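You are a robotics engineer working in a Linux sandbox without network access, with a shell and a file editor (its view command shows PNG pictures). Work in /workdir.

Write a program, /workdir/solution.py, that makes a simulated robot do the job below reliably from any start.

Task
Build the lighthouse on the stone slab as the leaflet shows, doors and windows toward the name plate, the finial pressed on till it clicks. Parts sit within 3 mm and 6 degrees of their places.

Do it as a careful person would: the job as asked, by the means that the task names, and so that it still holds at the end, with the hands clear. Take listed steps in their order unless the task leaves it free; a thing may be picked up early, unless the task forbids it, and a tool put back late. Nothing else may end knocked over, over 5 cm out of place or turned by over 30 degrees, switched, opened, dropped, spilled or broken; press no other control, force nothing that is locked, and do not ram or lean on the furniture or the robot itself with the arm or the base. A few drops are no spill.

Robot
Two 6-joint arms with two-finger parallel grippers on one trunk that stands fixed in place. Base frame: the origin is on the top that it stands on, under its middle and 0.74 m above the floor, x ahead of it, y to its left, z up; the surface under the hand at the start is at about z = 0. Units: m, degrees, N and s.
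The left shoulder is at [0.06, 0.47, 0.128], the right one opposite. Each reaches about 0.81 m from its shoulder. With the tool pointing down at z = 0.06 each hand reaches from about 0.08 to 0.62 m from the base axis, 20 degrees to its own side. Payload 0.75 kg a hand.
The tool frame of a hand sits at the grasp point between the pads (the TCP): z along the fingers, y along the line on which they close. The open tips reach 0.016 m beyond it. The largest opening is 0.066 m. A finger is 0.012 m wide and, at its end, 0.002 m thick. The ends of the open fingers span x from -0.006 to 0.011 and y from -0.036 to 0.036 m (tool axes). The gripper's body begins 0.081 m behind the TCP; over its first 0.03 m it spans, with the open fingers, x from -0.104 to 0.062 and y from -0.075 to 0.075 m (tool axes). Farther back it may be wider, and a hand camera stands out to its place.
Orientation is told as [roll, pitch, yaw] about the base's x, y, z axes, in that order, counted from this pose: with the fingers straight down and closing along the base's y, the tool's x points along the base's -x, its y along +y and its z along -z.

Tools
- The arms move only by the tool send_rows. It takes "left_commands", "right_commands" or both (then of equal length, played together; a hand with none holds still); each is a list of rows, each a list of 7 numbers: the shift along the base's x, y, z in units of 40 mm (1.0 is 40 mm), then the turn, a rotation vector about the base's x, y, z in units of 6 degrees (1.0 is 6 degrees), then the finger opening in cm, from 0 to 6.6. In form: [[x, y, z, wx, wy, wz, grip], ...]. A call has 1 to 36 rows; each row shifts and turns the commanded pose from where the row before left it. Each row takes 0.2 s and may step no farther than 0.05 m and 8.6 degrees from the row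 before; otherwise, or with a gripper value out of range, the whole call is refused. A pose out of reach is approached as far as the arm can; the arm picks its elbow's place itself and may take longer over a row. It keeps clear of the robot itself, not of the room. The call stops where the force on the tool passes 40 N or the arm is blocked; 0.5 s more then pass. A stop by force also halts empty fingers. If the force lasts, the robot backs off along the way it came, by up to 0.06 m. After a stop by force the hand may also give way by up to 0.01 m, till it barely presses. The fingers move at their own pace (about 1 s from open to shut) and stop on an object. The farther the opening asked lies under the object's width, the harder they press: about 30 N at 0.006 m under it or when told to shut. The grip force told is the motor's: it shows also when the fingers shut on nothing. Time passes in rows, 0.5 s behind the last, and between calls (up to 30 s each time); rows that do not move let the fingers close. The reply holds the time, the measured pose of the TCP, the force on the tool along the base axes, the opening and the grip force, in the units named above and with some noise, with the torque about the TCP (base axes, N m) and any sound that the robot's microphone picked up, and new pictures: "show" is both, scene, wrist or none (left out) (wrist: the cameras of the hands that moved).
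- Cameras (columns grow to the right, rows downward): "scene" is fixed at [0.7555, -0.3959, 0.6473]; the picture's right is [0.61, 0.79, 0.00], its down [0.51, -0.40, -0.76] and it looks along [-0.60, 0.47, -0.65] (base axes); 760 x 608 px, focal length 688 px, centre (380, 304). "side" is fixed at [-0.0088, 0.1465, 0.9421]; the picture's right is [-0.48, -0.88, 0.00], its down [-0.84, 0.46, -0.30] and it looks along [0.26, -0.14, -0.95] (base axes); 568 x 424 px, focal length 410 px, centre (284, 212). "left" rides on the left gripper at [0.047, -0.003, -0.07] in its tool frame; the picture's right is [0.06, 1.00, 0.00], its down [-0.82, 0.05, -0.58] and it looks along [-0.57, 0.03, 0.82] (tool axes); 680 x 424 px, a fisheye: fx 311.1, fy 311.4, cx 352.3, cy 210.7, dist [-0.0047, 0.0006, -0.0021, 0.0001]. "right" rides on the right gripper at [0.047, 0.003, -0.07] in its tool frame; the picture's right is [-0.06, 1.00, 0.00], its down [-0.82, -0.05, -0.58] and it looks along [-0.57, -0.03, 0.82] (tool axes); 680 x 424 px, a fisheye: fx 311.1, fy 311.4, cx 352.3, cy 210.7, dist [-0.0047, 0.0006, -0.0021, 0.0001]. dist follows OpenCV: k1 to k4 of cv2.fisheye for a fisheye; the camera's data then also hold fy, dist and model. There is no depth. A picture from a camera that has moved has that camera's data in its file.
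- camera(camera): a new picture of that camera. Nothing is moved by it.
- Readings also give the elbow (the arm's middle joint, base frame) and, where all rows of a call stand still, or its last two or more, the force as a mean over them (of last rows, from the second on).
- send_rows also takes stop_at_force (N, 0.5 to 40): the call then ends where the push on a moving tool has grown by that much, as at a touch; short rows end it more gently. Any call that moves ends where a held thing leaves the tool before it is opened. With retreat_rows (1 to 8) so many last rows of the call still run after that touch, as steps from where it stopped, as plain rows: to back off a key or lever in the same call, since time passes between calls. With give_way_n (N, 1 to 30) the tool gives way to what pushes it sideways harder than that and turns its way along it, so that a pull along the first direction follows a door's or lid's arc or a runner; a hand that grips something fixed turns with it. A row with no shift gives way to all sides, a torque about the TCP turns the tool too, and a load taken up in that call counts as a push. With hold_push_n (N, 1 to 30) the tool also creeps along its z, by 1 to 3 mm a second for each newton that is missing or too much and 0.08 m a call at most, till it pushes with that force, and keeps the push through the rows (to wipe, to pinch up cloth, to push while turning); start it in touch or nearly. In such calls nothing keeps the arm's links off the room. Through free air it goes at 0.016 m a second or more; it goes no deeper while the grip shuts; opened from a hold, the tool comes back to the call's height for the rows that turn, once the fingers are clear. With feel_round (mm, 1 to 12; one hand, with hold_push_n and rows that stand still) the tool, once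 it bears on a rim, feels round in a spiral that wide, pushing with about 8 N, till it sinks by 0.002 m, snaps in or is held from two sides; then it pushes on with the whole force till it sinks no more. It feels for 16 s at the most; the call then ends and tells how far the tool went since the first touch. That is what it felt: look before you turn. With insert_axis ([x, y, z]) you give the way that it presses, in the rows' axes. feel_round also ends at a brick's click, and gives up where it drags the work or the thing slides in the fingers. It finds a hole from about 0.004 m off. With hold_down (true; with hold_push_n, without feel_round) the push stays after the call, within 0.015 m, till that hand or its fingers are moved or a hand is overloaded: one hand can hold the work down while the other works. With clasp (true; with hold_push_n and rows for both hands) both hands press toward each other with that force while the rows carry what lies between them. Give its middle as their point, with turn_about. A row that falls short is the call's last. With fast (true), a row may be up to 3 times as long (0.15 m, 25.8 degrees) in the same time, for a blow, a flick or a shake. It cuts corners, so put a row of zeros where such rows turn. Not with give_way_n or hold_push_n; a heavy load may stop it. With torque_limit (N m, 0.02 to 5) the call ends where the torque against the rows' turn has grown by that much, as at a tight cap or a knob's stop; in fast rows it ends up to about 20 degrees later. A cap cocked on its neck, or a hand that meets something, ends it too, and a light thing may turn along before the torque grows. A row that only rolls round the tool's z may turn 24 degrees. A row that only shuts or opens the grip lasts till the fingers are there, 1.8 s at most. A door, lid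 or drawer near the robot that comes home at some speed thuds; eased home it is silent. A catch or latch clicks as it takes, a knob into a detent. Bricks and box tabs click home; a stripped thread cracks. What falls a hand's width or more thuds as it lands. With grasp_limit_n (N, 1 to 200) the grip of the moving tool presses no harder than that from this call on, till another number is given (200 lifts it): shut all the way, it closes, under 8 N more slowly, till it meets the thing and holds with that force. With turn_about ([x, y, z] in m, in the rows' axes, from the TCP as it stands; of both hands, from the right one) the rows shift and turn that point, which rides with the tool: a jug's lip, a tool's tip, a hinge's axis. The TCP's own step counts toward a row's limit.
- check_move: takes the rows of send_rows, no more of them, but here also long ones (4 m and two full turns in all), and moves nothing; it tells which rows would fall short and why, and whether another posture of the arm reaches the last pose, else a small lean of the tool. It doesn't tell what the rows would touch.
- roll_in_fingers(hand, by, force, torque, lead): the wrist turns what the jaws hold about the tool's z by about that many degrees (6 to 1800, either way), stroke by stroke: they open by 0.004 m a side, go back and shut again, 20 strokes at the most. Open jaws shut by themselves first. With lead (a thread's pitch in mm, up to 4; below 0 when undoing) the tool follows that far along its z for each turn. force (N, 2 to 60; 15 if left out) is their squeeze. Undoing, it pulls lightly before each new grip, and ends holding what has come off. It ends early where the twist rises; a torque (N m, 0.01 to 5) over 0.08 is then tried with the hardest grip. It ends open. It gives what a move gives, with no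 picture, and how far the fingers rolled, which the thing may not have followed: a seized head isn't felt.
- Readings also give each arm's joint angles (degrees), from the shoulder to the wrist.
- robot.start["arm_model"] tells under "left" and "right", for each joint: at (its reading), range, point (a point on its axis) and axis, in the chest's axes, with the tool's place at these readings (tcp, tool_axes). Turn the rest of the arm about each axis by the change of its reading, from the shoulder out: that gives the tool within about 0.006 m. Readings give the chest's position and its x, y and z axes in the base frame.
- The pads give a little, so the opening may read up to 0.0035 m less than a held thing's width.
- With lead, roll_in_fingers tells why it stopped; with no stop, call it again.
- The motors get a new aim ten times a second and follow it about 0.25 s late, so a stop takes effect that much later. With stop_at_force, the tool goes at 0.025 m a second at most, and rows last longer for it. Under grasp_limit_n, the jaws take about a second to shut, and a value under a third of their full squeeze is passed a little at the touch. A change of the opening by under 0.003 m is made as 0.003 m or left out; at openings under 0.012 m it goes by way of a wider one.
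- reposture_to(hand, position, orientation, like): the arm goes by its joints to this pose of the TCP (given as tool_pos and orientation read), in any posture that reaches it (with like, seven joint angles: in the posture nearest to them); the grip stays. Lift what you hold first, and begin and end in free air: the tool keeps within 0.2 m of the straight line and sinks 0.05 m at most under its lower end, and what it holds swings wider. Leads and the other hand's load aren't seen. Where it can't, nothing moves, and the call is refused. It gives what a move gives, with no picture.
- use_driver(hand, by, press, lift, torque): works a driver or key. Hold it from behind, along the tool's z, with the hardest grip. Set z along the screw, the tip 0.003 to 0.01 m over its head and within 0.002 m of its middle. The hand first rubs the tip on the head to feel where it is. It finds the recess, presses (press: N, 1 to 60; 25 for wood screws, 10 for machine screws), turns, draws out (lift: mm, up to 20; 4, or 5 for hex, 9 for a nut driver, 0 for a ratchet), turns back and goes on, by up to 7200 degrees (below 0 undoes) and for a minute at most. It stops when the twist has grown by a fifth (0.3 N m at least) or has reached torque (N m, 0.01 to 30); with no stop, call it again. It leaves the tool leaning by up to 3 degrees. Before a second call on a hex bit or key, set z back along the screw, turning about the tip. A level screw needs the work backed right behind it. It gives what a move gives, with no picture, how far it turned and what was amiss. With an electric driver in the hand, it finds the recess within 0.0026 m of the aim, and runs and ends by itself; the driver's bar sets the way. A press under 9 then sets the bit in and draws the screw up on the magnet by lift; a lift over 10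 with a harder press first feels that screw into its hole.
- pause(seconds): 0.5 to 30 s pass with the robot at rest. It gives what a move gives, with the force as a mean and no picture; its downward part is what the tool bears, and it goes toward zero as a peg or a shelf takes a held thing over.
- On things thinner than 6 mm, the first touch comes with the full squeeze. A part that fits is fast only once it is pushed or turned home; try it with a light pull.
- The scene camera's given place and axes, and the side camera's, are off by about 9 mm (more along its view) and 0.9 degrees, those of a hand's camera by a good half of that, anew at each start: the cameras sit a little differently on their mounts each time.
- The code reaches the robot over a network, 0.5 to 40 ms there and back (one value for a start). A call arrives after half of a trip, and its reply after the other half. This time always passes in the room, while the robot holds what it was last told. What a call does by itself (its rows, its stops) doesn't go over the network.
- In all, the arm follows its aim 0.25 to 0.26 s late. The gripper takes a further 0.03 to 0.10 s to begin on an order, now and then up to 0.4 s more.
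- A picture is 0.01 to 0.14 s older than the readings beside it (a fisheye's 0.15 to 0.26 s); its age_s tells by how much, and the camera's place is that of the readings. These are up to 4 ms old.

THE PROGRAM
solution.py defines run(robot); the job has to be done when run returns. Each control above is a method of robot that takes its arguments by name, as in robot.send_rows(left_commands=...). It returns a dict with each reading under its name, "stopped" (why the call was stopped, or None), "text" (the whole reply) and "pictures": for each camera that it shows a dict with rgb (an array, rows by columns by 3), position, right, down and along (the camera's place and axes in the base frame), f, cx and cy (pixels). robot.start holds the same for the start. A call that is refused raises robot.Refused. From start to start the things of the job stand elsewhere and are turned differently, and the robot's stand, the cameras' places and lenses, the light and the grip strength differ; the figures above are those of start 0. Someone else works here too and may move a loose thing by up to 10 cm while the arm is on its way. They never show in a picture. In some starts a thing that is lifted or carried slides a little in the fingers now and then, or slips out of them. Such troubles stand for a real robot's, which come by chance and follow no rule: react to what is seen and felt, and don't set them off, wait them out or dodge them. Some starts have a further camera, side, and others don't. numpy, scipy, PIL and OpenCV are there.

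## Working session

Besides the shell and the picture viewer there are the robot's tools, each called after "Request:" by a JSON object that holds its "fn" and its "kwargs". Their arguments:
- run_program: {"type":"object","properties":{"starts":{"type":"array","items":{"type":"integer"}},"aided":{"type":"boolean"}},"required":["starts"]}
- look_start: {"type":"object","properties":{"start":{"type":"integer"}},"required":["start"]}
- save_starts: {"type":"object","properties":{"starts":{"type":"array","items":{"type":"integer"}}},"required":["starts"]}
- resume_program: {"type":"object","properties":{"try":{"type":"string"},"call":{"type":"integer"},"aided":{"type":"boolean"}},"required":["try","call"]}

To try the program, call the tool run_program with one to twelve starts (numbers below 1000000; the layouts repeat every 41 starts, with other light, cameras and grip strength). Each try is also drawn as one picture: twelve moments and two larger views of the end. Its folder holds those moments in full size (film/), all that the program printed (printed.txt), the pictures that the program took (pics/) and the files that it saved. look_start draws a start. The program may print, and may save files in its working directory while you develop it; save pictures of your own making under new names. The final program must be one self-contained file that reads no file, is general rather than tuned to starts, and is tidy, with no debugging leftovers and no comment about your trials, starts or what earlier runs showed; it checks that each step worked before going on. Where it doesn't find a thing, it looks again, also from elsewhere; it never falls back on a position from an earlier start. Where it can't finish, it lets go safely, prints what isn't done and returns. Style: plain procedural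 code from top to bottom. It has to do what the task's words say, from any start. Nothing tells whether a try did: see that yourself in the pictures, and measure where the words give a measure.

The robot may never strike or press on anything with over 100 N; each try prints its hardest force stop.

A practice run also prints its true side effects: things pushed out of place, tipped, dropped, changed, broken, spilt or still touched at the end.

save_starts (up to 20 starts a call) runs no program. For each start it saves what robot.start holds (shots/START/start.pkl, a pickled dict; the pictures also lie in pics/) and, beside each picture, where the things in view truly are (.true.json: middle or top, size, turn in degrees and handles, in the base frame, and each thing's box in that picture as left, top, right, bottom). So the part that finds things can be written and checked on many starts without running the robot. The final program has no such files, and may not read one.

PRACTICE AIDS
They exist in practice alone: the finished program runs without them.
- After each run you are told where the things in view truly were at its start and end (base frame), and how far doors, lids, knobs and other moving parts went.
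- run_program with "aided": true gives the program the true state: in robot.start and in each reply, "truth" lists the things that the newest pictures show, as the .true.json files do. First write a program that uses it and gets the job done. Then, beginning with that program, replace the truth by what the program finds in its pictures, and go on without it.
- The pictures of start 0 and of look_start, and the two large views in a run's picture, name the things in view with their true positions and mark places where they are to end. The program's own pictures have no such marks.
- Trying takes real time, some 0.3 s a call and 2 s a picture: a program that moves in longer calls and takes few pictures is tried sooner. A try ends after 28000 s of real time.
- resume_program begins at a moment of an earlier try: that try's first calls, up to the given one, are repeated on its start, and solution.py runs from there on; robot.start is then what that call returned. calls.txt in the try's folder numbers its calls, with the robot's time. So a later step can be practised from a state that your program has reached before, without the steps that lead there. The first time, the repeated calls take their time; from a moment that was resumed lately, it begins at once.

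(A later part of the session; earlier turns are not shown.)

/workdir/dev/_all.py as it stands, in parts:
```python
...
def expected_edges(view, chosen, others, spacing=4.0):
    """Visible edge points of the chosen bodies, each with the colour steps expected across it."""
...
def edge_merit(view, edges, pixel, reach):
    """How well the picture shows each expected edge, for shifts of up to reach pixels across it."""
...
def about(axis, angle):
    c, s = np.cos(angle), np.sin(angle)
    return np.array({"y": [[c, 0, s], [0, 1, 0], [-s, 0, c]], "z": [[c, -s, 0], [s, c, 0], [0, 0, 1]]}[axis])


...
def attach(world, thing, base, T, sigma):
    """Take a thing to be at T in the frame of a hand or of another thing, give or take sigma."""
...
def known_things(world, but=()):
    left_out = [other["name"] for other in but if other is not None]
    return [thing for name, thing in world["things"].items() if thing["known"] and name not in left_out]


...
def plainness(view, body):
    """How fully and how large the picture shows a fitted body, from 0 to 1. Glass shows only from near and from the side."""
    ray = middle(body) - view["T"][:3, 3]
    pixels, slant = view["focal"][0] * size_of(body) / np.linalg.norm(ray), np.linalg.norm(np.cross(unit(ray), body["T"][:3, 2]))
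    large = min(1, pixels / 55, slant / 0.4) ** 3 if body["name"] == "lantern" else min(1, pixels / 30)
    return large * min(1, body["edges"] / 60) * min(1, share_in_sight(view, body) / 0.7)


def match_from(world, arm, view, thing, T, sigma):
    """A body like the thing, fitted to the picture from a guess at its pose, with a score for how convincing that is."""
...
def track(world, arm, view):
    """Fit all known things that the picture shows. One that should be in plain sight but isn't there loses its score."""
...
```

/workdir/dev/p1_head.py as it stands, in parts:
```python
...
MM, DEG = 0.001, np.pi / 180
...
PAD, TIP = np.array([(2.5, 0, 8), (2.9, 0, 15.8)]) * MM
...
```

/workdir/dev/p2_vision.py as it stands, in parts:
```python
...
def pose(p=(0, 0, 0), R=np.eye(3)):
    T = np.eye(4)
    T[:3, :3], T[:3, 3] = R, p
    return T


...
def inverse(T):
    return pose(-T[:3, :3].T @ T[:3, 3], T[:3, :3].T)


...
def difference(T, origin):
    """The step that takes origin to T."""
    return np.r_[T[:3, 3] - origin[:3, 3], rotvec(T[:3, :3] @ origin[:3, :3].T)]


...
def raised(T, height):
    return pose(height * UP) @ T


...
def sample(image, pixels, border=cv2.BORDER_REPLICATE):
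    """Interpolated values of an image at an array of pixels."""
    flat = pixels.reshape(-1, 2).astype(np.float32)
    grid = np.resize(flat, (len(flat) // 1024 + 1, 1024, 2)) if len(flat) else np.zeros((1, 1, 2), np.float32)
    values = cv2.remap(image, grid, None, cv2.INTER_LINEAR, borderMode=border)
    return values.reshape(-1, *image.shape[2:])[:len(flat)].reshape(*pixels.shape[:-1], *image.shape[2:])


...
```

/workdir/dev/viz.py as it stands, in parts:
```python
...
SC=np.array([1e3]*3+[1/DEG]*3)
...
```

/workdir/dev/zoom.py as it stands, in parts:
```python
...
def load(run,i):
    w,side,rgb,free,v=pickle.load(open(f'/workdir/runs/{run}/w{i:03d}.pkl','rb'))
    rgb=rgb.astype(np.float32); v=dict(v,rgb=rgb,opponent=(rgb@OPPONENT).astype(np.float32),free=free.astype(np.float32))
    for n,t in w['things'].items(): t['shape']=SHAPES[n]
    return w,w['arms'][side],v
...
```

```bash
cd /workdir; cat dev/x_dbg.py dev/x_rec.py dev/zoom.py dev/mv.py dev/sm.sh dev/x_resume.py dev/x_pa.py dev/ed.py dev/mk.py; cp -r dev dev_bak5
```

```text
_LOG=open('log.txt','w'); _W={}; _TRUTH={}
def log(*a): print(*a,file=_LOG); _LOG.flush()
_NAMES={'stone slab':'slab','black gallery':'gallery','yellow lamp':'lamp','clear lantern':'lantern','green dome':'dome','white cottage':'cottage','red roof':'roof','orange life ring':'life ring','brass finial':'finial','lighthouse leaflet':'leaflet'}
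def _tname(t): return _NAMES.get(t['name'],t['name'])
def _rel(world,part):
    b=world['things'][STEPS[part['name']]['base']]
    return difference(part['T'],seat_of(world,part,yaw_of(part['T'])))*SC if b['known'] else None
_study=study; _n=[0]
def study(world,arm,view,wanted=None):
    before=arm['T']; pb=_W.get('part') and _W['part']['T']; t0=time.process_time(); sc0={n:t['score'] for n,t in world['things'].items()}
    pickle.dump((dict({k:v for k,v in world.items() if k not in('robot','things','movers','arms')},**_slim(world)),arm['side'],view['rgb'].clip(0,255).round().astype(np.uint8),view['free']>0,{k:view[k] for k in('T','dist','focal','centre')}),open(f'w{_n[0]:03d}.pkl','wb'))
    _study(world,arm,view,wanted)
    r=world['robot']; tr={_tname(t):t for t in r.last.get('truth',[])}; _TRUTH.update(tr)
    im=view['rgb'][...,::-1].clip(0,255).astype(np.uint8).copy()
    for t in known_things(world):
        e=t.get('matches')
        if not t.get('edges') or e is None: continue
        ok=e['merit']>.2
        for u,f,m in zip(e['pixel'],e['found'],ok): cv2.circle(im,tuple(u.round().astype(int).tolist()),1,(0,255,0) if m and np.linalg.norm(u-f)<1 else (255,0,255),-1)
    im=np.ascontiguousarray(im[::-1,::-1]); p=_W.get('part')
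    cv2.putText(im,f"{_n[0]} {p and p['name']} {_W.get('stage')}",(90,416),0,.6,(0,255,255),1); cv2.imwrite(f'v{_n[0]:03d}.jpg',im)
    s=f"  V{_n[0]} {arm['side'][0]} t{r.t:.0f} c{r.n} hand{difference(arm['T'],before)*SC}"
    if p and p['known']:
        b=world['things'][STEPS[p['name']]['base']]
        s+=f" part{difference(p['T'],pb)*SC} {p.get('support',0):.2f}/{p.get('edges')} base {b.get('support',0):.2f}/{b.get('edges')}"
        if b['known'] and np.abs(_rel(world,p)[:2]).max()<30: s+=f" REL{_rel(world,p)}"
        if p['name'] in tr: s+=f" err{(middle(p)-tr[p['name']]['centre'])*1e3} tilt{tr[p['name']]['tilt']}"+(f" yaw{wrap(yaw_of(p['T'])/DEG-tr[p['name']]['yaw'],360):.0f}" if has_front(p) else '')
    log(s,['LOST '+n for n,t in world['things'].items() if sc0[n] and not t['score']] or '',f'{time.process_time()-t0:.1f}s'); _n[0]+=1
def _slim(world):
    for t in world['things'].values(): t.pop('matches',None)
    return {k:world[k] for k in('things','movers','arms')}
_adopt=adopt
def adopt(world,arm,view,thing,match):
    old=thing['score']; _adopt(world,arm,view,thing,match); tr={_tname(t):t for t in world['robot'].last.get('truth',[])}; t=tr.get(thing['name']) or _TRUTH.get(thing['name'])
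    log('    adopt',thing['name'],f"{old:.2f}>{match['score']:.2f}",middle(thing)*1e3,f"up{thing['T'][2,2]:.1f}",f"err{(middle(thing)-t['centre'])*1e3} tilt{t['tilt']}" if t else '')
_tr=take_readings
def take_readings(world,r):
    held=[a['holds'] for a in world['arms'].values()]; _tr(world,r)
    extra=[l for l in r['text'].split('\n') if not l.startswith(('left_','right_','chest','t:','left joints allow','right joints allow','stops so far'))]
    if extra: log('    !! c',world['robot'].n,extra)
    for h,a in zip(held,world['arms'].values()):
        if h is not None and a['holds'] is None: log('    !! DROPPED',h['name'],a['width'])
_send=send
def send(world,arm,commands,**k):
    r=_send(world,arm,commands,**k)
    if _W.get('stage')=='press_home': log('      p',arm['T'][:3,3]*1e3,rotvec(arm['T'][:3,:3]@tool_axes(0,0))/DEG,arm['force'])
    return r
_steer=steer
def steer(world,arm,body,error):
    b=body['T']; r=_steer(world,arm,body,error)
    log('      s',error*SC,'->',difference(body['T'],b)*SC,'F',arm['force'],'' if r else 'STOP')
    return r
def _staged(f):
    def g(world,*a,**k):
        old=_W.get('stage'); _W['stage']=f.__name__
        for x in a:
            if isinstance(x,dict) and x.get('name') in PARTS: _W['part']=x
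        t0=time.process_time(); r=f(world,*a,**k); arm=a[0] if a and isinstance(a[0],dict) and 'side' in a[0] else None
        log(' ',f.__name__,_W.get('part',{}).get('name'),'=>',r if isinstance(r,(bool,np.bool_,float,str)) or r is None else (r['arm']['side'],round(r['merit'],2),'tilt',round(np.arctan2(-r['grip'][2,0],-r['grip'][2,2])/DEG)) if isinstance(r,dict) and 'merit' in r else type(r).__name__,f"w{arm['width']*1e3:.1f} q{(arm['q']/DEG).round()}" if arm else '',f'{time.process_time()-t0:.1f}s')
        _W['stage']=old; return r
    return g
for _f in 'detour_for close_on fit_in see_on_seat set_down travel press_home carry look_at survey inspect'.split():
    if _f in globals(): globals()[_f]=_staged(globals()[_f])

_close=close_on
def close_on(world,part,plan):
    tilt=lambda T: round(np.arctan2(-T[2,0],-T[2,2])/DEG)
    log(f"PLAN {part['name']} {plan['arm']['side']} {plan['merit']:.1f} pick {tilt(part['T']@plan['grip'])} place {tilt(plan['goal']@plan['grip'])} w{plan['width']*1e3:.0f} open{plan['opening']*1e3:.0f} to",plan['goal'][:3,3]*1e3)
    return _close(world,part,plan)
_run=run
def run(robot):
    try: _run(Recorder(robot))
    except Exception: print(traceback.format_exc()); log(traceback.format_exc())
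    print('calls/pics',_n[0],'cpu',round(time.process_time()))


import pickle, time, traceback
class Recorder:
    def __init__(s,robot): s.r=robot; s.start=robot.start; s.Refused=robot.Refused; s.f=open('events.pkl','wb'); pickle.dump(('start',{},robot.start),s.f); s.n=0; s.t=0; s.pics=0
    def __getattr__(s,k):
        def call(**kw):
            r=getattr(s.r,k)(**kw); s.n+=1; s.pics+=len(r.get('pictures') or ()); s.last=r; s.t=r.get('t',getattr(s,'t',0)); pickle.dump((k,kw,r),s.f); s.f.flush(); return r
        return call
np.set_printoptions(precision=1,suppress=True,linewidth=200)
SC=np.array([1e3]*3+[1/DEG]*3)
from viz import *
def load(run,i):
    w,side,rgb,free,v=pickle.load(open(f'/workdir/runs/{run}/w{i:03d}.pkl','rb'))
    rgb=rgb.astype(np.float32); v=dict(v,rgb=rgb,opponent=(rgb@OPPONENT).astype(np.float32),free=free.astype(np.float32))
    for n,t in w['things'].items(): t['shape']=SHAPES[n]
    return w,w['arms'][side],v
if __name__=='__main__':
    ims=[]; size=int(sys.argv[1]); name=sys.argv[2]
    for a in sys.argv[3:]:
        run,idx=a.split(':')
        for i in map(int,idx.split(',')):
            w,arm,v=load(run,i); track(w,arm,v); roi=roi_of(v,w['things'][name],size=size)
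            ims+=[overlay(v,[],roi=roi,size=260,text=str(i)),overlay(v,[t for t in known_things(w) if t['name']!='leaflet'],roi=roi,size=260)]
    mont(ims,6,'/workdir/v/a.jpg')
import sys,glob; sys.path.insert(0,'/workdir/dev')
from mont import mont
run=sys.argv[1]; idx=[]
for a in sys.argv[2:]:
    if '-' in a: idx+=range(int(a.split('-')[0]),int(a.split('-')[1])+1)
    else: idx.append(int(a))
f=[x for i in idx for x in glob.glob(f'/workdir/runs/{run}/v{i:03d}.jpg')]
mont(f,3 if len(f)>4 else 2,'/workdir/v/a.jpg',crop=(80,0,600,424))
#!/bin/bash
# summary of runs: sm.sh 023
for d in /workdir/runs/$1*; do echo "== $d $(grep -c '^  V' $d/log.txt) views; $(head -1 $d/printed.txt | cut -c1-100)"; grep -n 'LOST\|!!\|=> False\|Traceback\|Error\|set_down\|detour' $d/log.txt | sed 's/hand\[[^]]*\]//; s/part\[[^]]*\]//' | cut -c1-${2:-200}; done

def resumed(robot,run,i):
    w,side,rgb,free,v=pickle.load(open(f'/workdir/runs/{run}/w{i:03d}.pkl','rb'))
    for n,t in w['things'].items(): t['shape']=SHAPES[n]
    w['robot']=robot; return w,w['arms'][side]

def run(robot):
    robot=Recorder(robot); world,arm=resumed(robot,RUN,SNAP); part=world['things']['finial']; world['heard']=''
    press_home(world,part); print('heard',world['heard'],has_clicked(world),[ (t['centre'],t['tilt'],t['foot_top_z']) for t in robot.last['truth'] if 'finial' in t['name']])
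RUN,SNAP='019_start2',101
def sub(p,*pairs):
    s=open(p).read()
    for a,b in pairs:
        assert s.count(a)==1,(p,a,s.count(a)); s=s.replace(a,b)
    open(p,'w').write(s)
def between(p,a,b,new):
    s=open(p).read(); i=s.index(a); j=s.index(b,i) if b else len(s); open(p,'w').write(s[:i]+new+s[j:])
import glob,sys,types
def load(upto=9):
    src=''.join(open(f).read() for f in sorted(glob.glob('/workdir/dev/p[0-9]_*.py')) if int(f.split('/p')[-1][0])<=upto)
    open('/workdir/dev/_all.py','w').write(src)
    return src
if __name__=='__main__':
    open('/workdir/solution.py','w').write(load()+''.join(open(f).read() for f in sys.argv[1:]))
```

```bash
cd /workdir; grep -n 'V1[89] \|V2[0-7] \|PLAN roof\|PLAN life\|=> ' runs/023_start12/log.txt | sed -n 1,200p | awk -F: '$1>0' | grep -n '' | sed -n 25,70p | cut -c1-260; python3 dev/mv.py 023_start12 19-24; cat dev/viz.py
```

```text
25:80:  see_on_seat cottage => None w65.3 q[-42.  52.  49. -18.  58.  45.] 0.9s
26:81:  carry cottage => True  7.8s
27:82:  travel cottage => True w65.3 q[-10.   1.  72.   1. 107.  -9.] 0.1s
28:83:  travel cottage => True w66.0 q[ 31.  53.  47.  29.  73. -79.] 0.1s
29:85:  look_at cottage => None  0.9s
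30:86:PLAN roof left 5.7 pick 30 place 30 w60 open66 to [485.5  14.4  48.5]
31:87:  travel roof => True w66.0 q[  9.  -0.  73.   0. 107.   7.] 0.1s
32:88:  travel roof => True w65.3 q[-35.  24.  97.  31.  39. -57.] 0.1s
33:96:  V18 l t230 c105 hand[-0.1 -0.   0.1 -0.   0.1  0. ] part[-0.2  0.1 -0.   0.  -0.   0. ] 0.42/184 base 0.00/0 err[ 0.7 -0.3 -0.5] tilt0  0.3s
34:101:  close_on roof => True  1.2s
35:102:  V19 l t236 c113 hand[ 0.1 -0.1 -0.1  0.1  0.   0. ] part[ 0.6  0.2  0.   0.3 -0.3  0.3] 0.47/155 base 0.00/0 err[0.2 0.5 0.5] tilt2  0.6s
36:103:  travel roof => True w59.3 q[-42.  52.  44. -19.  61.  43.] 0.1s
37:104:  V20 l t248 c117 hand[ 0.1 -0.6  0.  -0.1  0.1  0. ] part[ 0.  -1.1  0.1 -1.5 -0.2  0. ] 0.39/187 base 0.50/182 REL[-0.1  0.6 35.3 -1.8  0.6  0.3] err[ 1.7 -0.8  0.4] tilt1  0.8s
38:107:  V21 l t251 c121 hand[-0.1  0.   0.2 -0.  -0.1 -0. ] part[-1.5  5.1 -3.5  2.5  1.3 -1. ] 0.35/190 base 0.40/108 REL[-1.1  5.5 12.4  2.3  1.2 -0.8] err[-0.   4.  -3.5] tilt1  0.9s
39:108:  V22 l t254 c124 hand[-0.   0.1  0.2 -0.  -0.   0. ] part[-1.8  6.2 -2.5 12.8  4.3 -2.5] 0.25/165 base 0.40/104 REL[-5.9 14.4 21.1 16.3  6.7 -3.5] err[-0.6  6.3 -6.5] tilt3  0.8s
40:112:  V23 l t258 c129 hand[ 0.2  0.5 -0.   0.2  0.   0.1] part[ 0.6  2.8 -4.4 -6.7 -1.7  0.4] 0.08/164 base 0.29/74 REL[ 0.1  2.6 10.7 -6.9 -2.   0.5] err[ -0.6   7.6 -12.3] tilt15 ['LOST roof', 'LOST window drum'] 1.2s
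41:113:  V24 l t261 c132 hand[-0.2 -0.9  0.3  0.   0.  -0.1] part[  2.3 -11.8  13.8  -8.5  -3.5   2.6] 0.51/187 base 0.65/210 REL[  0.5  -7.4  43.5 -15.1  -4.8   2.9] err[ 0.5 -1.8  1.1] tilt15  1.0s
42:115:  V25 l t264 c135 hand[-0.3  0.   0.1 -0.1  0.  -0.1] part[-0.3 -0.1  0.1 -0.1 -0.  -0. ] 0.48/187 base 0.68/201 REL[ 0.5  0.1 48.6 -4.5 -2.   0.3] err[ 1.3 -1.1  0.6] tilt4  0.7s
43:116:  V26 l t266 c138 hand[ 0.  -0.1 -0.  -0.1 -0.   0. ] part[ 0.1 -0.2 -0.  -0.1 -0.1  0.1] 0.45/187 base 0.75/174 REL[ 0.   0.4 64.6 -4.1 -1.5  0.2] err[ 0.8 -1.8  0.7] tilt3  0.8s
44:131:  V27 l t280 c154 hand[-0.3 -0.2 -0.2  0.  -0.1 -0. ] part[ -0.1  -0.3   1.3 -13.5  -3.3   0.5] 0.23/221 base 0.36/141 REL[ -0.9   0.3  17.4 -13.1  -3.1   0.3] err[-0.5  2.   2.1] tilt2  0.9s
45:166:  fit_in roof => False w59.3 q[-44.  60.  25. -11.  77.  36.] 12.3s
46:167:  travel roof => True w59.3 q[-16.  34.  84. -45.  60.  98.] 0.1s
47:181:  set_down roof => None w66.0 q[-18.  36.  82. -31.  59.  89.] 2.6s
48:182:  carry roof => True  17.1s
49:183:PLAN roof left 5.8 pick 30 place 30 w60 open66 to [485.1  14.2  48.6]
50:184:  travel roof => True w66.0 q[-18.  33.  84. -32.  58.  86.] 0.0s
51:194:  close_on roof => True  1.9s
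52:196:  travel roof => True w59.3 q[-42.  52.  44. -18.  61.  42.] 0.1s
53:237:  fit_in roof => False w59.3 q[-46.  70.   6.  -5.  93.  33.] 10.6s
54:238:  travel roof => True w59.3 q[-33.  43.  62.   2.  76.  55.] 0.0s
55:258:  set_down roof => None w66.0 q[-20.  34.  86. -30.  53.  84.] 2.3s
56:259:  carry roof => True  16.3s
57:260:PLAN roof left 5.8 pick 30 place 30 w60 open66 to [485.2  14.7  48.6]
58:261:  travel roof => True w66.0 q[-18.  30.  86. -33.  56.  85.] 0.0s
59:270:  close_on roof => True  1.8s
60:272:  travel roof => True w59.3 q[-42.  50.  44. -17.  61.  42.] 0.1s
61:355:  fit_in roof => True w59.3 q[-45.  70.  12.  -6.  86.  33.] 12.5s
62:358:  see_on_seat roof => None w66.0 q[-45.  70.   7.  -6.  90.  33.] 1.0s
63:359:  carry roof => True  16.3s
64:360:  detour_for life ring => ('left', np.float64(4.99), 'tilt', 50)  109.9s
65:361:PLAN life ring left 5.0 pick 50 place -40 w29 open34 to [472.2 255.2  19.5]
66:362:  travel life ring => True w66.0 q[ -4.  26. 107. -61.  60. 122.] 0.1s
67:374:  close_on life ring => True  2.0s
68:376:  travel life ring => True w28.1 q[-45.  49.  61.  36.  91.  56.] 0.3s
69:384:  set_down life ring => None w66.0 q[-47.  55.  55.  36.  94.  55.] 1.9s
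70:385:  carry life ring => True  116.7s
import sys; sys.path.insert(0,'/workdir/dev'); import mk; mk.load()
from _all import *
import pickle, glob
from mont import mont
np.set_printoptions(precision=1,suppress=True,linewidth=200)
SC=np.array([1e3]*3+[1/DEG]*3)
NAMES={'stone slab':'slab','black gallery':'gallery','yellow lamp':'lamp','clear lantern':'lantern','green dome':'dome','white cottage':'cottage','red roof':'roof','orange life ring':'life ring','brass finial':'finial','lighthouse leaflet':'leaflet'}
def tname(t): return ('tray' if t['centre'][1]>0 else 'other tray') if 'tray' in t['name'] else NAMES.get(t['name'],t['name'])
def events(run):
    f=open(f'/workdir/runs/{run}/events.pkl','rb')
    while True:
        try: yield pickle.load(f)
        except (EOFError,pickle.UnpicklingError): return
def roi_of(view,body,m=12,size=None):
    f=body['shape'];c=np.array([(x,y,z) for x in(f['low'][0],f['high'][0]) for y in(f['low'][1],f['high'][1]) for z in(f['low'][2],f['high'][2])])
    u=project(view,apply(body['T'],c));H,W=view['rgb'].shape[:2]
    c=(u.min(0)+u.max(0))/2; s=size or (u.max(0)-u.min(0)).max()/2+m; s=min(s,H/2-1)
    c=np.clip(c,s,(W-s,H-s))
    return int(c[0]-s),int(c[1]-s),int(c[0]+s),int(c[1]+s)
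def overlay(view,chosen,others=[],roi=None,k=1,flip=True,size=None,text=None):
    H,W=view['rgb'].shape[:2]; x0,y0,x1,y1=roi or (0,0,W,H)
    if size: k=size/(x1-x0)
    im=cv2.resize(view['rgb'][y0:y1,x0:x1,::-1].clip(0,255).astype(np.uint8),None,fx=k,fy=k,interpolation=cv2.INTER_CUBIC)
    if chosen:
        e=matched_edges(view,chosen,others,2)
        for u,f,m in zip(e['pixel'],e['found'],e['merit']):
            q=((u-(x0,y0)+.5)*k-.5).round().astype(int)
            good=m>0.2 and np.linalg.norm(u-f)<1
            cv2.circle(im,tuple(q.tolist()),1 if k>1.5 else 0,(0,255,0) if good else (255,0,255),-1)
    im=np.ascontiguousarray(im[::-1,::-1]) if flip else im
    if text: cv2.putText(im,text,(3,13),0,0.45,(0,255,255),1)
    return im
```

View /workdir/v/a.jpg

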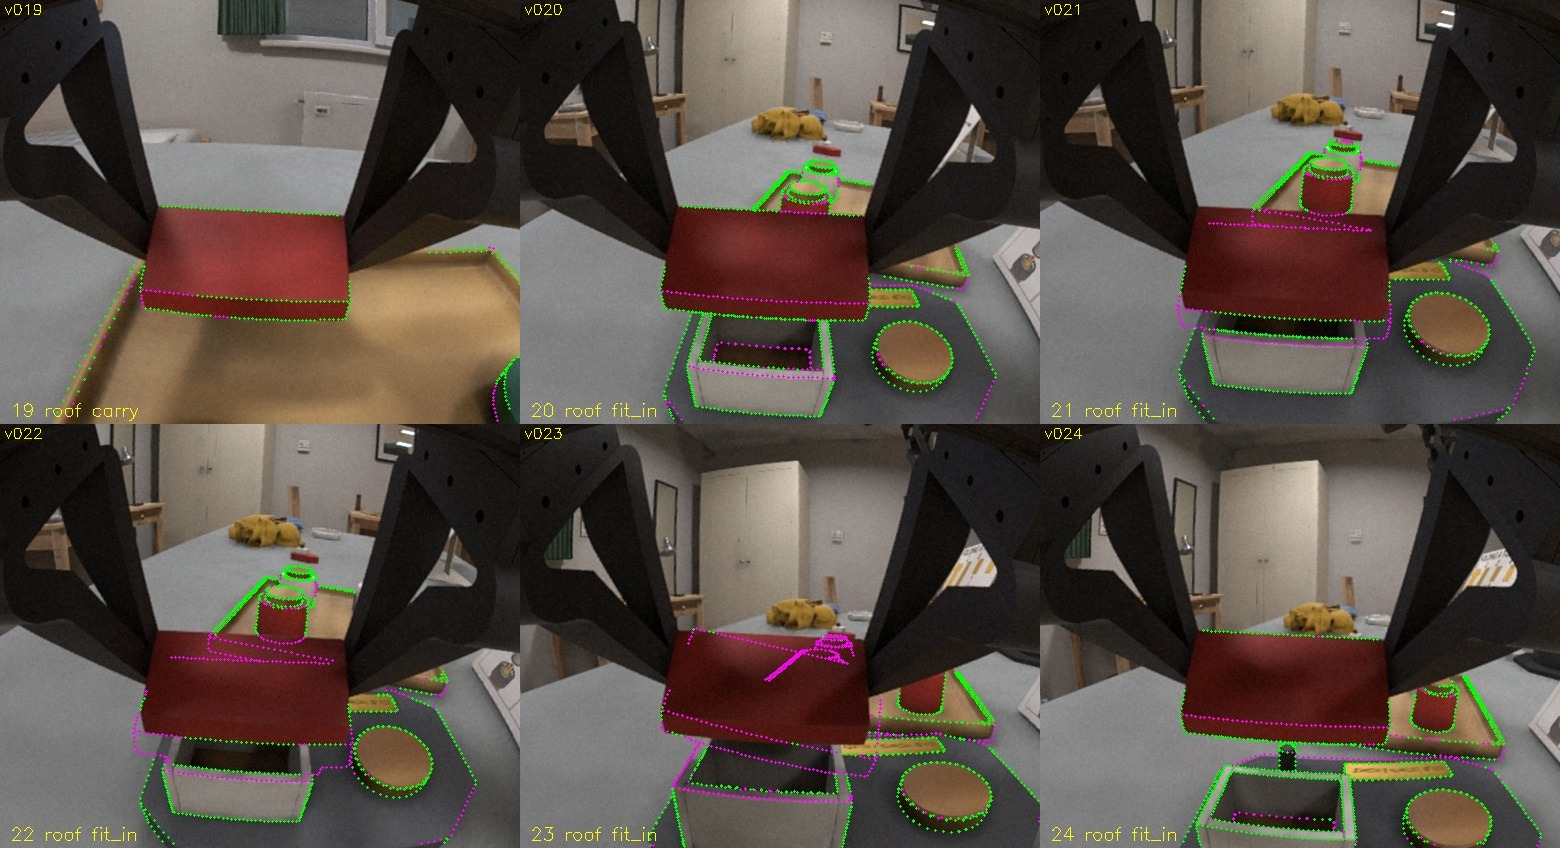

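```bash
cd /workdir/dev; export OMP_NUM_THREADS=1; cat > t_load.py <<'E'
from zoom import *
import os
for run in sys.argv[1:]:
    for f in sorted(glob.glob(f'/workdir/runs/{run}/w*.pkl')):
        i=int(f[-7:-4]); w,arm,v=load(run,i); part=arm['holds']
        if part is None: continue
        pads, loose = arm["T"] @ pose(PAD), [3 * MM] * 3 + [6 * DEG] * 2 + [2 * DEG]
        kept = match_from(w, arm, v, part, part["T"], [0.7 * MM] * 3 + [DEG] * 3)
        guesses = [raised(pads @ pose(R=about("y", swing * DEG)) @ inverse(pads) @ part["T"], -drop * MM) for drop, swing in ((0, 0), (7, 0), (2, 14), (2, -14))]
        s = max((match_from(w, arm, v, part, T, loose) for T in guesses),key=lambda m:m['support'])
        print(run[4:],i,part['name'][:8],f"kept {kept['support']:.2f}/{kept['edges']} pl {plainness(v,kept):.2f} slid {s['support']:.2f}/{s['edges']} pl {plainness(v,s):.2f}",difference(s['T'],part['T'])*SC,'***' if s['support']>1.3*kept['support'] else '')
E
python3 t_load.py 023_start101 | cut -c1-150 | head -50
```

```text
start101 11 cottage kept 0.48/278 pl 1.00 slid 0.48/278 pl 1.00 [-0.6 -0.  -0.1 -0.1  0.3  0. ] 
start101 12 cottage kept 0.43/278 pl 1.00 slid 0.43/278 pl 1.00 [ 0.2  0.2 -0.   0.1 -0.3 -0.5] 
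start101 13 cottage kept 0.48/278 pl 1.00 slid 0.48/278 pl 1.00 [ 0.  -0.2  0.1 -0.1 -0.1 -0.4] 
start101 14 cottage kept 0.56/276 pl 1.00 slid 0.56/277 pl 1.00 [-0.1 -0.   0.1  0.1 -0.2 -0.2] 
start101 19 roof kept 0.33/153 pl 1.00 slid 0.37/214 pl 1.00 [-3.5  1.4  0.5  0.4 10.1 -0.5] 
start101 20 roof kept 0.34/153 pl 1.00 slid 0.34/189 pl 1.00 [-0.2 -1.2 -0.9 -4.2  0.8  1.8] 
start101 21 roof kept 0.23/153 pl 1.00 slid 0.34/157 pl 1.00 [ 1.2 -3.8 -2.8 -0.4 -0.4 -0.2] ***
start101 22 roof kept 0.22/157 pl 1.00 slid 0.31/193 pl 1.00 [ 0.1 -3.4 -1.3 -7.7  0.4  2.9] ***
start101 23 roof kept 0.13/192 pl 1.00 slid 0.22/172 pl 1.00 [  2.4  -8.7  -3.8 -18.3  -4.3   1.3] ***
start101 24 roof kept 0.09/172 pl 1.00 slid 0.15/188 pl 1.00 [-0.8  2.6 -1.7 23.5  6.7 -1.4] ***
start101 25 roof kept 0.06/187 pl 1.00 slid 0.15/194 pl 1.00 [ 0.3 -1.9 -1.8  2.   1.3  0.1] ***
start101 26 roof kept 0.10/184 pl 1.00 slid 0.14/219 pl 1.00 [-1.3  3.4 -2.1 14.   4.1  0.8] ***
start101 27 roof kept 0.05/186 pl 1.00 slid 0.18/188 pl 1.00 [-5.3  3.7 -6.4 16.2 10.5  1.2] ***
start101 28 roof kept 0.14/188 pl 1.00 slid 0.22/206 pl 1.00 [-1.8  4.7 -7.4  4.3 -1.4 -1.5] ***
start101 29 roof kept 0.16/206 pl 1.00 slid 0.18/236 pl 1.00 [-2.8 10.1 -6.3 18.3  2.3 -0.1] 
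start101 30 roof kept 0.16/206 pl 1.00 slid 0.22/236 pl 1.00 [-1.9 11.6 -5.6 21.8 -0.4 -0.1] ***
start101 31 roof kept 0.15/228 pl 1.00 slid 0.20/181 pl 1.00 [-4.1  8.3 -5.4 17.9  6.8  1.5] ***
start101 32 roof kept 0.43/192 pl 1.00 slid 0.48/182 pl 1.00 [-2.2 -1.   1.6  2.9 -3.8  0.6] 
start101 36 roof kept 0.39/153 pl 1.00 slid 0.42/219 pl 1.00 [-2.7  2.9  0.7  9.8  5.3 -0.3] 
start101 37 roof kept 0.34/153 pl 1.00 slid 0.34/153 pl 1.00 [ 0.1 -0.1 -0.  -0.2 -0.1 -0.1] 
start101 38 roof kept 0.23/153 pl 1.00 slid 0.30/172 pl 1.00 [ 0.3 -1.7 -0.7  6.1  2.3  0.5] ***
start101 39 roof kept 0.26/205 pl 1.00 slid 0.32/152 pl 1.00 [ 2.7 -4.6  0.7 -7.6 -2.1  0.7] 
start101 40 roof kept 0.35/169 pl 1.00 slid 0.39/204 pl 1.00 [ 0.8 -0.9  1.  -0.8 -0.4 -0.2] 
start101 41 roof kept 0.29/169 pl 1.00 slid 0.32/205 pl 1.00 [ 0.8 -0.7  0.9 -0.7 -0.7 -0.4] 
start101 42 roof kept 0.37/170 pl 1.00 slid 0.42/152 pl 1.00 [  4.1  -6.6   1.8 -11.6  -3.6  -0. ] 
start101 43 roof kept 0.21/153 pl 1.00 slid 0.38/215 pl 1.00 [-3.7  3.4  2.   7.8  4.1  0.7] ***
start101 44 roof kept 0.31/216 pl 1.00 slid 0.31/216 pl 1.00 [ 0.2  0.1 -0.1  0.2 -0.3 -0.3] 
start101 45 roof kept 0.45/178 pl 1.00 slid 0.45/178 pl 1.00 [ 0.7 -0.6  0.8 -0.9 -0.4 -0.1] 
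start101 46 roof kept 0.26/177 pl 1.00 slid 0.50/177 pl 1.00 [-0.6  1.5 -0.6 -2.1 -0.8 -0. ] ***
start101 50 life rin kept 0.25/186 pl 1.00 slid 0.26/194 pl 1.00 [-2.1  0.8 -1.8  1.4  3.4 -0.2] 
start101 51 life rin kept 0.34/187 pl 1.00 slid 0.35/184 pl 1.00 [-0.   0.4 -0.4 -0.8  0.  -0. ] 
start101 52 life rin kept 0.35/184 pl 1.00 slid 0.35/184 pl 1.00 [-0.   0.  -0.  -0.2  0.3  0.1] 
start101 53 life rin kept 0.34/184 pl 1.00 slid 0.34/185 pl 1.00 [ 0.  -0.2  0.2 -0.7 -0.1 -0. ] 
start101 54 life rin kept 0.24/183 pl 1.00 slid 0.24/198 pl 1.00 [ 0.2  1.3 -0.2  5.7 -1.6  0. ] 
start101 55 life rin kept 0.32/196 pl 1.00 slid 0.35/186 pl 1.00 [-0.1 -1.1  0.2 -5.   0.5  0.6] 
start101 56 life rin kept 0.19/126 pl 1.00 slid 0.25/124 pl 1.00 [-0.1 -0.3  1.   4.7  0.9  0. ] ***
start101 60 door dru kept 0.39/287 pl 1.00 slid 0.39/286 pl 1.00 [-0.6 -0.2  0.2  0.1 -0.   0.1] 
start101 61 door dru kept 0.31/285 pl 1.00 slid 0.31/285 pl 1.00 [-0.   0.1 -0.1  0.2  0.2  0.1] 
start101 62 door dru kept 0.35/282 pl 1.00 slid 0.35/282 pl 1.00 [ 0.   0.   0.  -0.1  0.1  0.3] 
start101 63 door dru kept 0.39/287 pl 1.00 slid 0.39/287 pl 1.00 [-0.1 -0.1 -0.1 -0.3  0.1  0.5] 
start101 68 wide red kept 0.34/282 pl 1.00 slid 0.34/284 pl 1.00 [-0.6 -0.   0.4 -0.7  0.8  0. ] 
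start101 69 wide red kept 0.28/284 pl 1.00 slid 0.28/284 pl 1.00 [-0.   0.  -0.1  0.3  0.2  0. ] 
start101 70 wide red kept 0.29/283 pl 1.00 slid 0.28/284 pl 1.00 [ 0.   0.   0.   0.3 -0.2 -0. ] 
start101 71 wide red kept 0.26/284 pl 1.00 slid 0.24/284 pl 1.00 [-0.5  0.   0.1 -0.1  1.6  0. ] 
start101 75 window d kept 0.29/304 pl 1.00 slid 0.30/304 pl 1.00 [-0.1  0.1  0.1 -0.2 -0.2 -0.3] 
start101 76 window d kept 0.26/304 pl 1.00 slid 0.27/304 pl 1.00 [ 0.1 -0.2 -0.2 -0.5 -0.3 -0.4] 
start101 77 window d kept 0.28/304 pl 1.00 slid 0.28/304 pl 1.00 [ 0.3 -0.2 -0.1 -0.1 -0.4 -0.4] 
start101 78 window d kept 0.30/303 pl 1.00 slid 0.30/305 pl 1.00 [-0.   0.2 -0.1  0.7  0.4  0.1] 
start101 82 narrow r kept 0.34/277 pl 1.00 slid 0.34/277 pl 1.00 [-0.1 -0.3  0.3 -1.1  0.1 -0. ] 
start101 83 narrow r kept 0.23/278 pl 1.00 slid 0.24/276 pl 1.00 [-0.1 -0.1  0.1 -0.  -0.1  0.3] 
```

```bash
cd /workdir/dev; export OMP_NUM_THREADS=1; for d in ../runs/0{17,18,19,20,21,22,23}*; do echo $d $(ls $d/w*.pkl 2>/dev/null | wc -l); done; df -h /workdir /tmp | head; free -g; grep -h '^  V' ../runs/023_start4/log.txt | grep -n LOST | cut -c1-230 | head -5; python3 zoom.py 60 lamp 023_start4:76,77,78 023_start39:84,85,86,87,88,89
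```

```text
../runs/017_start1 99
../runs/017_start5 74
../runs/018_start1 4
../runs/019_start1 100
../runs/019_start2 108
../runs/020_start2 0
../runs/021_start2 2
../runs/022_start2 3
../runs/023_start101 133
../runs/023_start12 121
../runs/023_start39 171
../runs/023_start4 107
../runs/023_start43 96
../runs/023_start7 139
Filesystem      Size  Used Avail Use% Mounted on
/dev/vda        252G  4.0G   78G   5% /
/dev/vda        252G  4.0G   78G   5% /
               total        used        free      shared  buff/cache   available
Mem:               3           0           3           0           0           3
Swap:              0           0           0
79:  V78 r t868 c559 hand[-0.1  0.2 -0.6 -0.  -0.1 -0. ] part[-0.   0.1 -0.   0.  -0.  -0. ] 0.11/170 base 0.00/0 err[ 5.7 -3.3 -0.5] tilt0 ['LOST lamp'] 1.4s
82:  V81 r t886 c573 hand[-0.2 -0.1  0.1  0.   0.  -0. ] part[-0.1 -0.   0.  -0.  -0.  -0. ] 0.09/170 base 0.00/0 err[ 5.5 -3.4 -0.5] tilt0 ['LOST lamp'] 1.5s
85:  V84 r t905 c588 hand[-0.3  0.  -0.2  0.  -0.   0. ] part[-0.1 -0.  -0.   0.  -0.   0. ] 0.08/171 base 0.00/0 err[ 5.4 -3.3 -0.6] tilt0 ['LOST lamp'] 1.4s
88:  V87 r t923 c602 hand[-0.   0.1  0.1  0.  -0.  -0. ] part[-0.  -0.   0.  -0.  -0.   0.1] 0.09/155 base 0.00/0 err[ 5.4 -3.3 -0.6] tilt0 ['LOST lamp'] 1.5s
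91:  V90 r t942 c616 hand[-0.1 -0.1 -0.1  0.  -0.  -0. ] part[-0.  -0.  -0.   0.  -0.  -0.2] 0.08/157 base 0.00/0 err[ 5.3 -3.3 -0.6] tilt0 ['LOST lamp'] 1.5s
```

View /workdir/v/a.jpg

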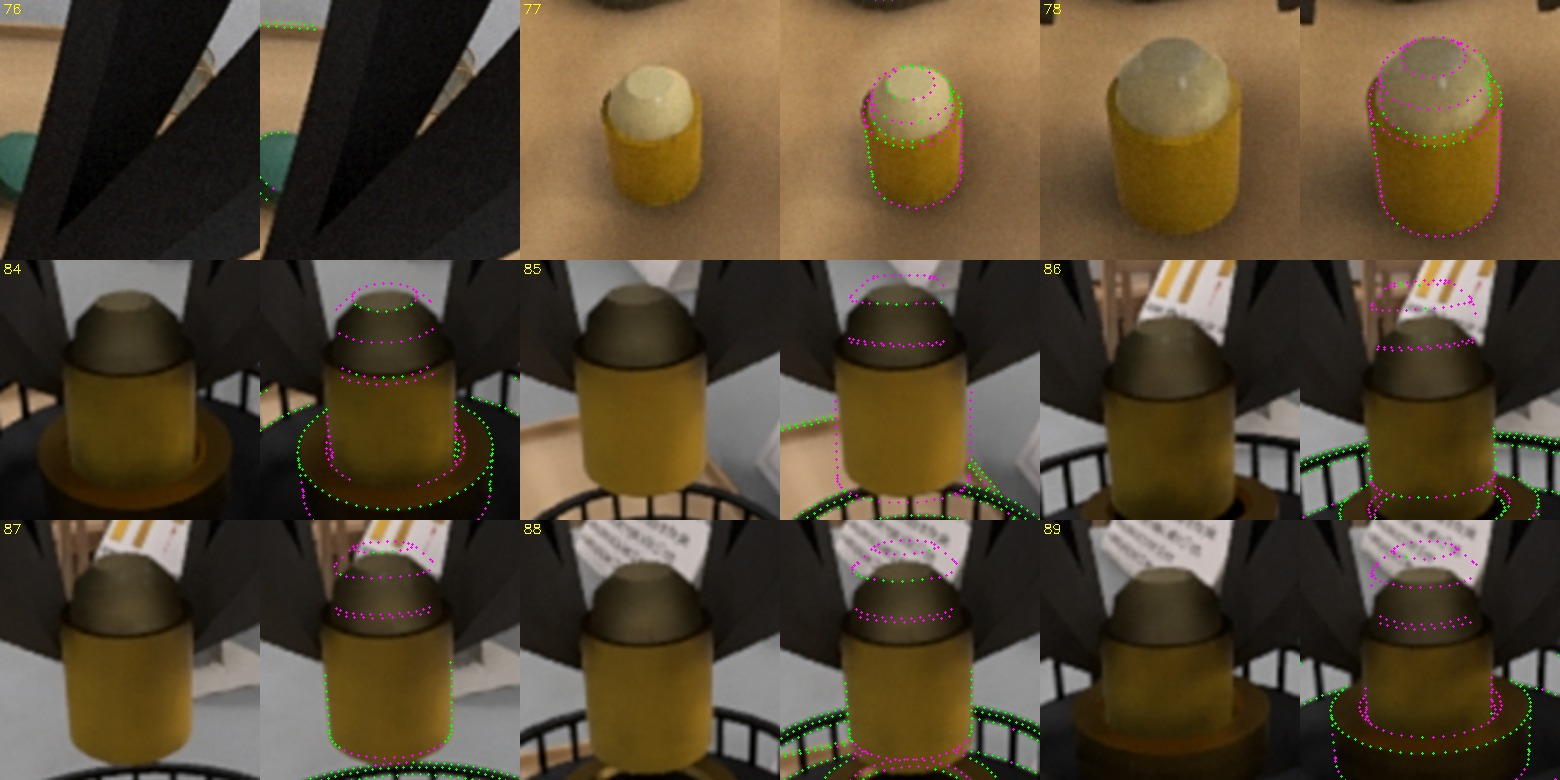

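```bash
cd /workdir/dev; export OMP_NUM_THREADS=1; cat > t_prof.py <<'E'
from zoom import *
for run,i,name in (('023_start4',78,'lamp'),('023_start101',21,'roof')):
    w,arm,v=load(run,i); p=w['things'][name]; track(w,arm,v)
    e=expected_edges(v,[p],known_things(w,[p]))
    o=np.arange(-6.5,7); g=e['pixel'][:,None]+o[:,None]*e['normal'][:,None]
    c=sample(v['opponent'],g); s,m=edge_merit(v,e,e['pixel'],1)
    for k in range(3,len(c),len(c)//8):
        print(name,e['local'][k]*1e3,'merit',m[k].max().round(2)); 
        for ch in range(3): print('   ',c[k,:,ch].round().astype(int),'exp',e['steps'][k,:,ch].round().astype(int))
E
python3 t_prof.py
```

```text
lamp [8.  3.6 0. ] merit 0.05
    [48 45 44 45 44 40 37 38 42 45 46 46 46 48] exp [  0  -1  -9 -17  -9  -1   0]
    [18 18 17 15 16 17 17 17 19 21 21 22 21 22] exp [ 0  0 -1 -2 -1  0  0]
    [28 28 27 27 27 28 29 35 44 53 59 61 62 64] exp [0 0 3 5 3 0 0]
lamp [ 8.3  2.9 19.5] merit 0.29
    [57 57 59 60 59 58 61 65 68 69 71 76 79 80] exp [ 0  1  9 16  9  1  0]
    [29 28 28 28 29 30 29 30 30 29 27 23 19 18] exp [0 1 4 7 4 1 0]
    [76 76 76 76 77 78 81 84 85 82 74 61 51 46] exp [ 0  2 10 18 10  2  0]
lamp [ 5.4 -7.  19.5] merit 0.18
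    [81 84 86 77 63 49 47 49 48 50 54 58 61 63] exp [-1 -7 -7  8  7  1  0]
    [25 28 27 25 24 22 20 19 18 19 19 18 17 16] exp [0 0 2 7 4 1 0]
    [40 41 42 43 45 49 53 57 57 55 50 42 37 36] exp [ 0  4 14 20 10  2  0]
lamp [ 4.  -6.1 19.5] merit 0.25
    [49 46 47 48 50 54 58 61 64 63 62 62 65 67] exp [ 0  0 -3 -5 -3  0  0]
    [22 20 19 18 19 18 18 17 16 15 16 14 14 14] exp [  0  -1  -7 -14  -7  -1   0]
    [50 54 57 57 54 49 42 37 36 34 33 34 34 34] exp [  0  -3 -16 -30 -16  -3   0]
lamp [ 3.6  6.  24.2] merit 0.0
    [ 95  99 102 104 106 108 106 106 105 103 102  97  96  96] exp [ 0  1  8 16  8  1  0]
    [17 17 16 16 15 13 14 15 15 14 15 15 14 13] exp [0 0 1 2 1 0 0]
    [47 45 46 46 47 46 47 49 47 46 46 44 44 43] exp [0 1 3 6 3 1 0]
lamp [-3.7  1.7 26.9] merit 0.0
    [ 96  95  98  99 101 101  96  86  80  78  77  78  77  77] exp [ 0  1  9 16  9  1  0]
    [27 28 28 27 27 25 23 18 13 10  9  9 10  9] exp [ 0  0 -3 -6 -3  0  0]
    [45 45 47 46 46 45 42 37 32 29 27 25 26 27] exp [0 0 1 2 1 0 0]
lamp [ 3.2 -8.2  7.9] merit 0.08
    [44 43 42 43 45 46 48 49 48 48 48 49 48 48] exp [ 0  1  9 17  9  1  0]
    [23 24 24 23 23 24 23 22 19 16 13 14 14 14] exp [0 0 1 2 1 0 0]
    [57 56 55 54 53 51 48 43 37 30 26 24 24 24] exp [ 0  0 -3 -5 -3  0  0]
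lamp [-1.   8.7 14. ] merit 0.0
    [56 57 57 57 54 54 62 75 78 76 75 75 74 71] exp [  0  -1  -9 -17  -9  -1   0]
    [22 21 20 19 19 21 24 28 30 32 33 33 33 32] exp [ 0  0 -1 -2 -1  0  0]
    [32 32 32 33 34 39 51 65 78 84 86 86 85 83] exp [0 0 3 5 3 0 0]
roof [-29.9 -23.    9.9] merit 0.82
    [86 84 83 86 87 83 71 50 34 31 32 32 32 32] exp [  0  -2 -15 -28 -15  -2   0]
    [-1  0 -1  0  2  6 18 33 45 53 55 55 54 54] exp [ 0  2 10 19 10  2  0]
    [ 1  1 -1 -2  0  4  9 19 27 31 32 31 31 33] exp [ 0  1  6 10  6  1  0]
roof [ 15.6 -23.    7.8] merit 0.13
    [34 34 32 31 33 32 27 22 18 16 17 17 16 16] exp [ 0  1  9 17  9  1  0]
    [55 54 54 56 55 50 40 27 14  6  2  2  3  4] exp [  0  -1  -9 -17  -9  -1   0]
    [35 35 33 32 31 29 24 16  9  5  4  4  4  5] exp [ 0 -1 -4 -8 -4 -1  0]
roof [-10.2 -23.    7.8] merit 0.0
    [33 32 33 33 34 33 29 20  9  4  4  6  6  5] exp [ 0  2 15 27 15  2  0]
    [57 57 58 58 57 52 43 29 15  7  4  4  4  2] exp [ 0  0 -2 -3 -2  0  0]
    [32 33 34 33 33 32 25 19 12  6  5  5  4  5] exp [ 0  1  6 11  6  1  0]
roof [ 23.8 -23.   14.9] merit 0.0
    [34 36 35 34 34 34 33 35 35 36 36 36 34 34] exp [  0  -1  -5 -10  -5  -1   0]
    [47 46 47 48 51 54 56 56 56 57 58 58 58 57] exp [  0  -1  -6 -12  -6  -1   0]
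    [26 26 26 26 28 30 34 35 33 33 32 33 33 34] exp [ 0 -1 -3 -6 -3 -1  0]
roof [ -2.  -23.   14.9] merit 0.0
    [32 33 33 31 30 31 33 32 33 33 32 34 33 33] exp [  0  -1  -5 -10  -5  -1   0]
    [50 49 49 49 53 56 54 55 56 55 54 56 55 53] exp [  0  -1  -6 -12  -6  -1   0]
    [28 28 29 30 29 30 32 33 33 32 31 32 33 33] exp [ 0 -1 -3 -6 -3 -1  0]
roof [-27.9 -23.   14.9] merit 0.0
    [26 29 30 28 27 29 32 34 30 30 34 34 34 36] exp [  0  -1  -5 -10  -5  -1   0]
    [48 49 49 51 52 52 53 53 53 54 54 54 55 55] exp [  0  -1  -6 -12  -6  -1   0]
    [29 29 29 29 29 30 31 31 30 31 32 33 33 34] exp [ 0 -1 -3 -6 -3 -1  0]
roof [10.2  0.  30.9] merit 0.47
    [89 89 90 88 88 87 71 41 26 27 28 29 30 30] exp [  0  -1  -7 -13  -7  -1   0]
    [26 26 27 26 26 26 30 37 42 46 46 48 48 47] exp [ 0  2 10 19 10  2  0]
    [43 44 44 45 43 39 36 32 29 26 28 29 30 28] exp [ 0  0 -1 -2 -1  0  0]
roof [-15.6   0.   30.9] merit 0.38
    [50 46 45 41 37 34 30 25 24 24 25 26 28 27] exp [0 0 2 3 2 0 0]
    [20 19 18 18 19 24 33 40 45 47 47 47 47 47] exp [ 0  2 13 24 13  2  0]
    [33 32 31 29 28 26 27 27 27 27 27 27 27 27] exp [0 1 3 6 3 1 0]
```

```bash
cd /workdir/dev; export OMP_NUM_THREADS=1; cat > t_mkset.py <<'E'
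from zoom import *
import os,copy
rng=np.random.default_rng(0); cases=[]
os.makedirs('/tmp/set',exist_ok=True)
for run,last in (('017_start5',74),('019_start1',100),('019_start2',100),('023_start101',133),('023_start12',60),('023_start39',105),('023_start4',85),('023_start43',96),('023_start7',139)):
    grip=None
    for i in range(4,last):
        w,arm,v=load(run,i); part=arm['holds']; sc={n:t['score'] for n,t in w['things'].items()}
        if part is not None and grip is not None and part['name'] in ('roof','lamp'): attach(w,part,arm,grip,[.7*MM]*3+[DEG]*3)
        track(w,arm,v)
        if part is None: grip=None
        elif grip is None: grip=inverse(arm['T'])@part['T']
        mine=[]
        for t in known_things(w):
            if t['name']=='leaflet' or not t.get('edges') or plainness(v,t)<0.7: continue
            if t is part: mine.append((t['name'],'held',t['support']))
            elif sc[t['name']]: mine.append((t['name'],'built' if t['built'] else 'rest',t['support']))
        for t in w['things'].values(): t.pop('matches',None)
        pickle.dump((w,arm['side'],v['rgb'].astype(np.uint8),v['free']>0,{k:v[k] for k in('T','dist','focal','centre')}),open(f'/tmp/set/{run}_{i}.pkl','wb'))
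        cases+=[(f'{run}_{i}',*m) for m in mine]
pickle.dump(cases,open('/tmp/set/cases.pkl','wb')); print(len(cases))
E
time python3 t_mkset.py; python3 - <<'E'
import pickle,numpy as np,collections
c=pickle.load(open('/tmp/set/cases.pkl','rb')); d=collections.defaultdict(list)
for f,n,k,s in c: d[n,k].append(s)
for k in sorted(d): print(k,len(d[k]),np.quantile(d[k],[0,.1,.5]).round(2))
E
```

```text
Traceback (most recent call last):
  File "/workdir/dev/t_mkset.py", line 8, in <module>
    w,arm,v=load(run,i); part=arm['holds']; sc={n:t['score'] for n,t in w['things'].items()}
            ~~~~^^^^^^^
  File "/workdir/dev/zoom.py", line 5, in load
    for n,t in w['things'].items(): t['shape']=SHAPES[n]
                                               ~~~~~~^^^
KeyError: 'left tray'

real	0m0.484s
user	0m0.402s
sys	0m0.071s
Traceback (most recent call last):
  File "<stdin>", line 2, in <module>
FileNotFoundError: [Errno 2] No such file or directory: '/tmp/set/cases.pkl'
```

```bash
cd /workdir/dev; export OMP_NUM_THREADS=1; sed -i "s/('017_start5',74),//" t_mkset.py; time python3 t_mkset.py; python3 - <<'E'
import pickle,numpy as np,collections
c=pickle.load(open('/tmp/set/cases.pkl','rb')); d=collections.defaultdict(list)
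for f,n,k,s in c: d[n,k].append(s)
for k in sorted(d): print(*k,len(d[k]),np.quantile(d[k],[0,.1,.5]).round(2),end=' | ')
E
```

```text
4013
cottage built 205 [0.21 0.36 0.48] | cottage held 38 [0.43 0.47 0.53] | cottage rest 54 [0.43 0.49 0.56] | dome built 43 [0.14 0.43 0.5 ] | dome held 24 [0.42 0.43 0.47] | dome rest 172 [0.36 0.47 0.55] | door drum built 85 [0.34 0.45 0.58] | door drum held 28 [0.26 0.29 0.36] | door drum rest 98 [0.21 0.36 0.58] | finial built 9 [0.21 0.24 0.36] | finial held 13 [0.12 0.31 0.39] | finial rest 136 [0.19 0.24 0.39] | gallery built 131 [0.32 0.37 0.45] | gallery held 34 [0.33 0.35 0.39] | gallery rest 203 [0.12 0.39 0.48] | lamp built 23 [0.11 0.17 0.28] | lamp held 32 [0.1  0.12 0.24] | lamp rest 185 [0.08 0.27 0.46] | lantern built 32 [0.16 0.18 0.22] | lantern held 24 [0.22 0.24 0.3 ] | lantern rest 122 [0.14 0.24 0.39] | life ring built 134 [0.39 0.52 0.59] | life ring held 40 [0.23 0.3  0.38] | life ring rest 71 [0.34 0.44 0.62] | narrow red drum built 57 [0.07 0.21 0.52] | narrow red drum held 28 [0.2  0.24 0.27] | narrow red drum rest 181 [0.02 0.36 0.49] | other tray rest 284 [0.35 0.46 0.55] | roof built 143 [0.3  0.41 0.61] | roof held 84 [0.11 0.23 0.35] | roof rest 79 [0.29 0.4  0.52] | slab rest 354 [0.2  0.41 0.51] | tray rest 311 [0.32 0.43 0.55] | wide red drum built 82 [0.21 0.38 0.6 ] | wide red drum held 31 [0.22 0.25 0.27] | wide red drum rest 148 [0.21 0.37 0.51] | window drum built 91 [0.06 0.32 0.48] | window drum held 31 [0.05 0.2  0.26] | window drum rest 173 [0.16 0.35 0.49] | 
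real	6m40.142s
user	6m36.506s
sys	0m2.931s
```

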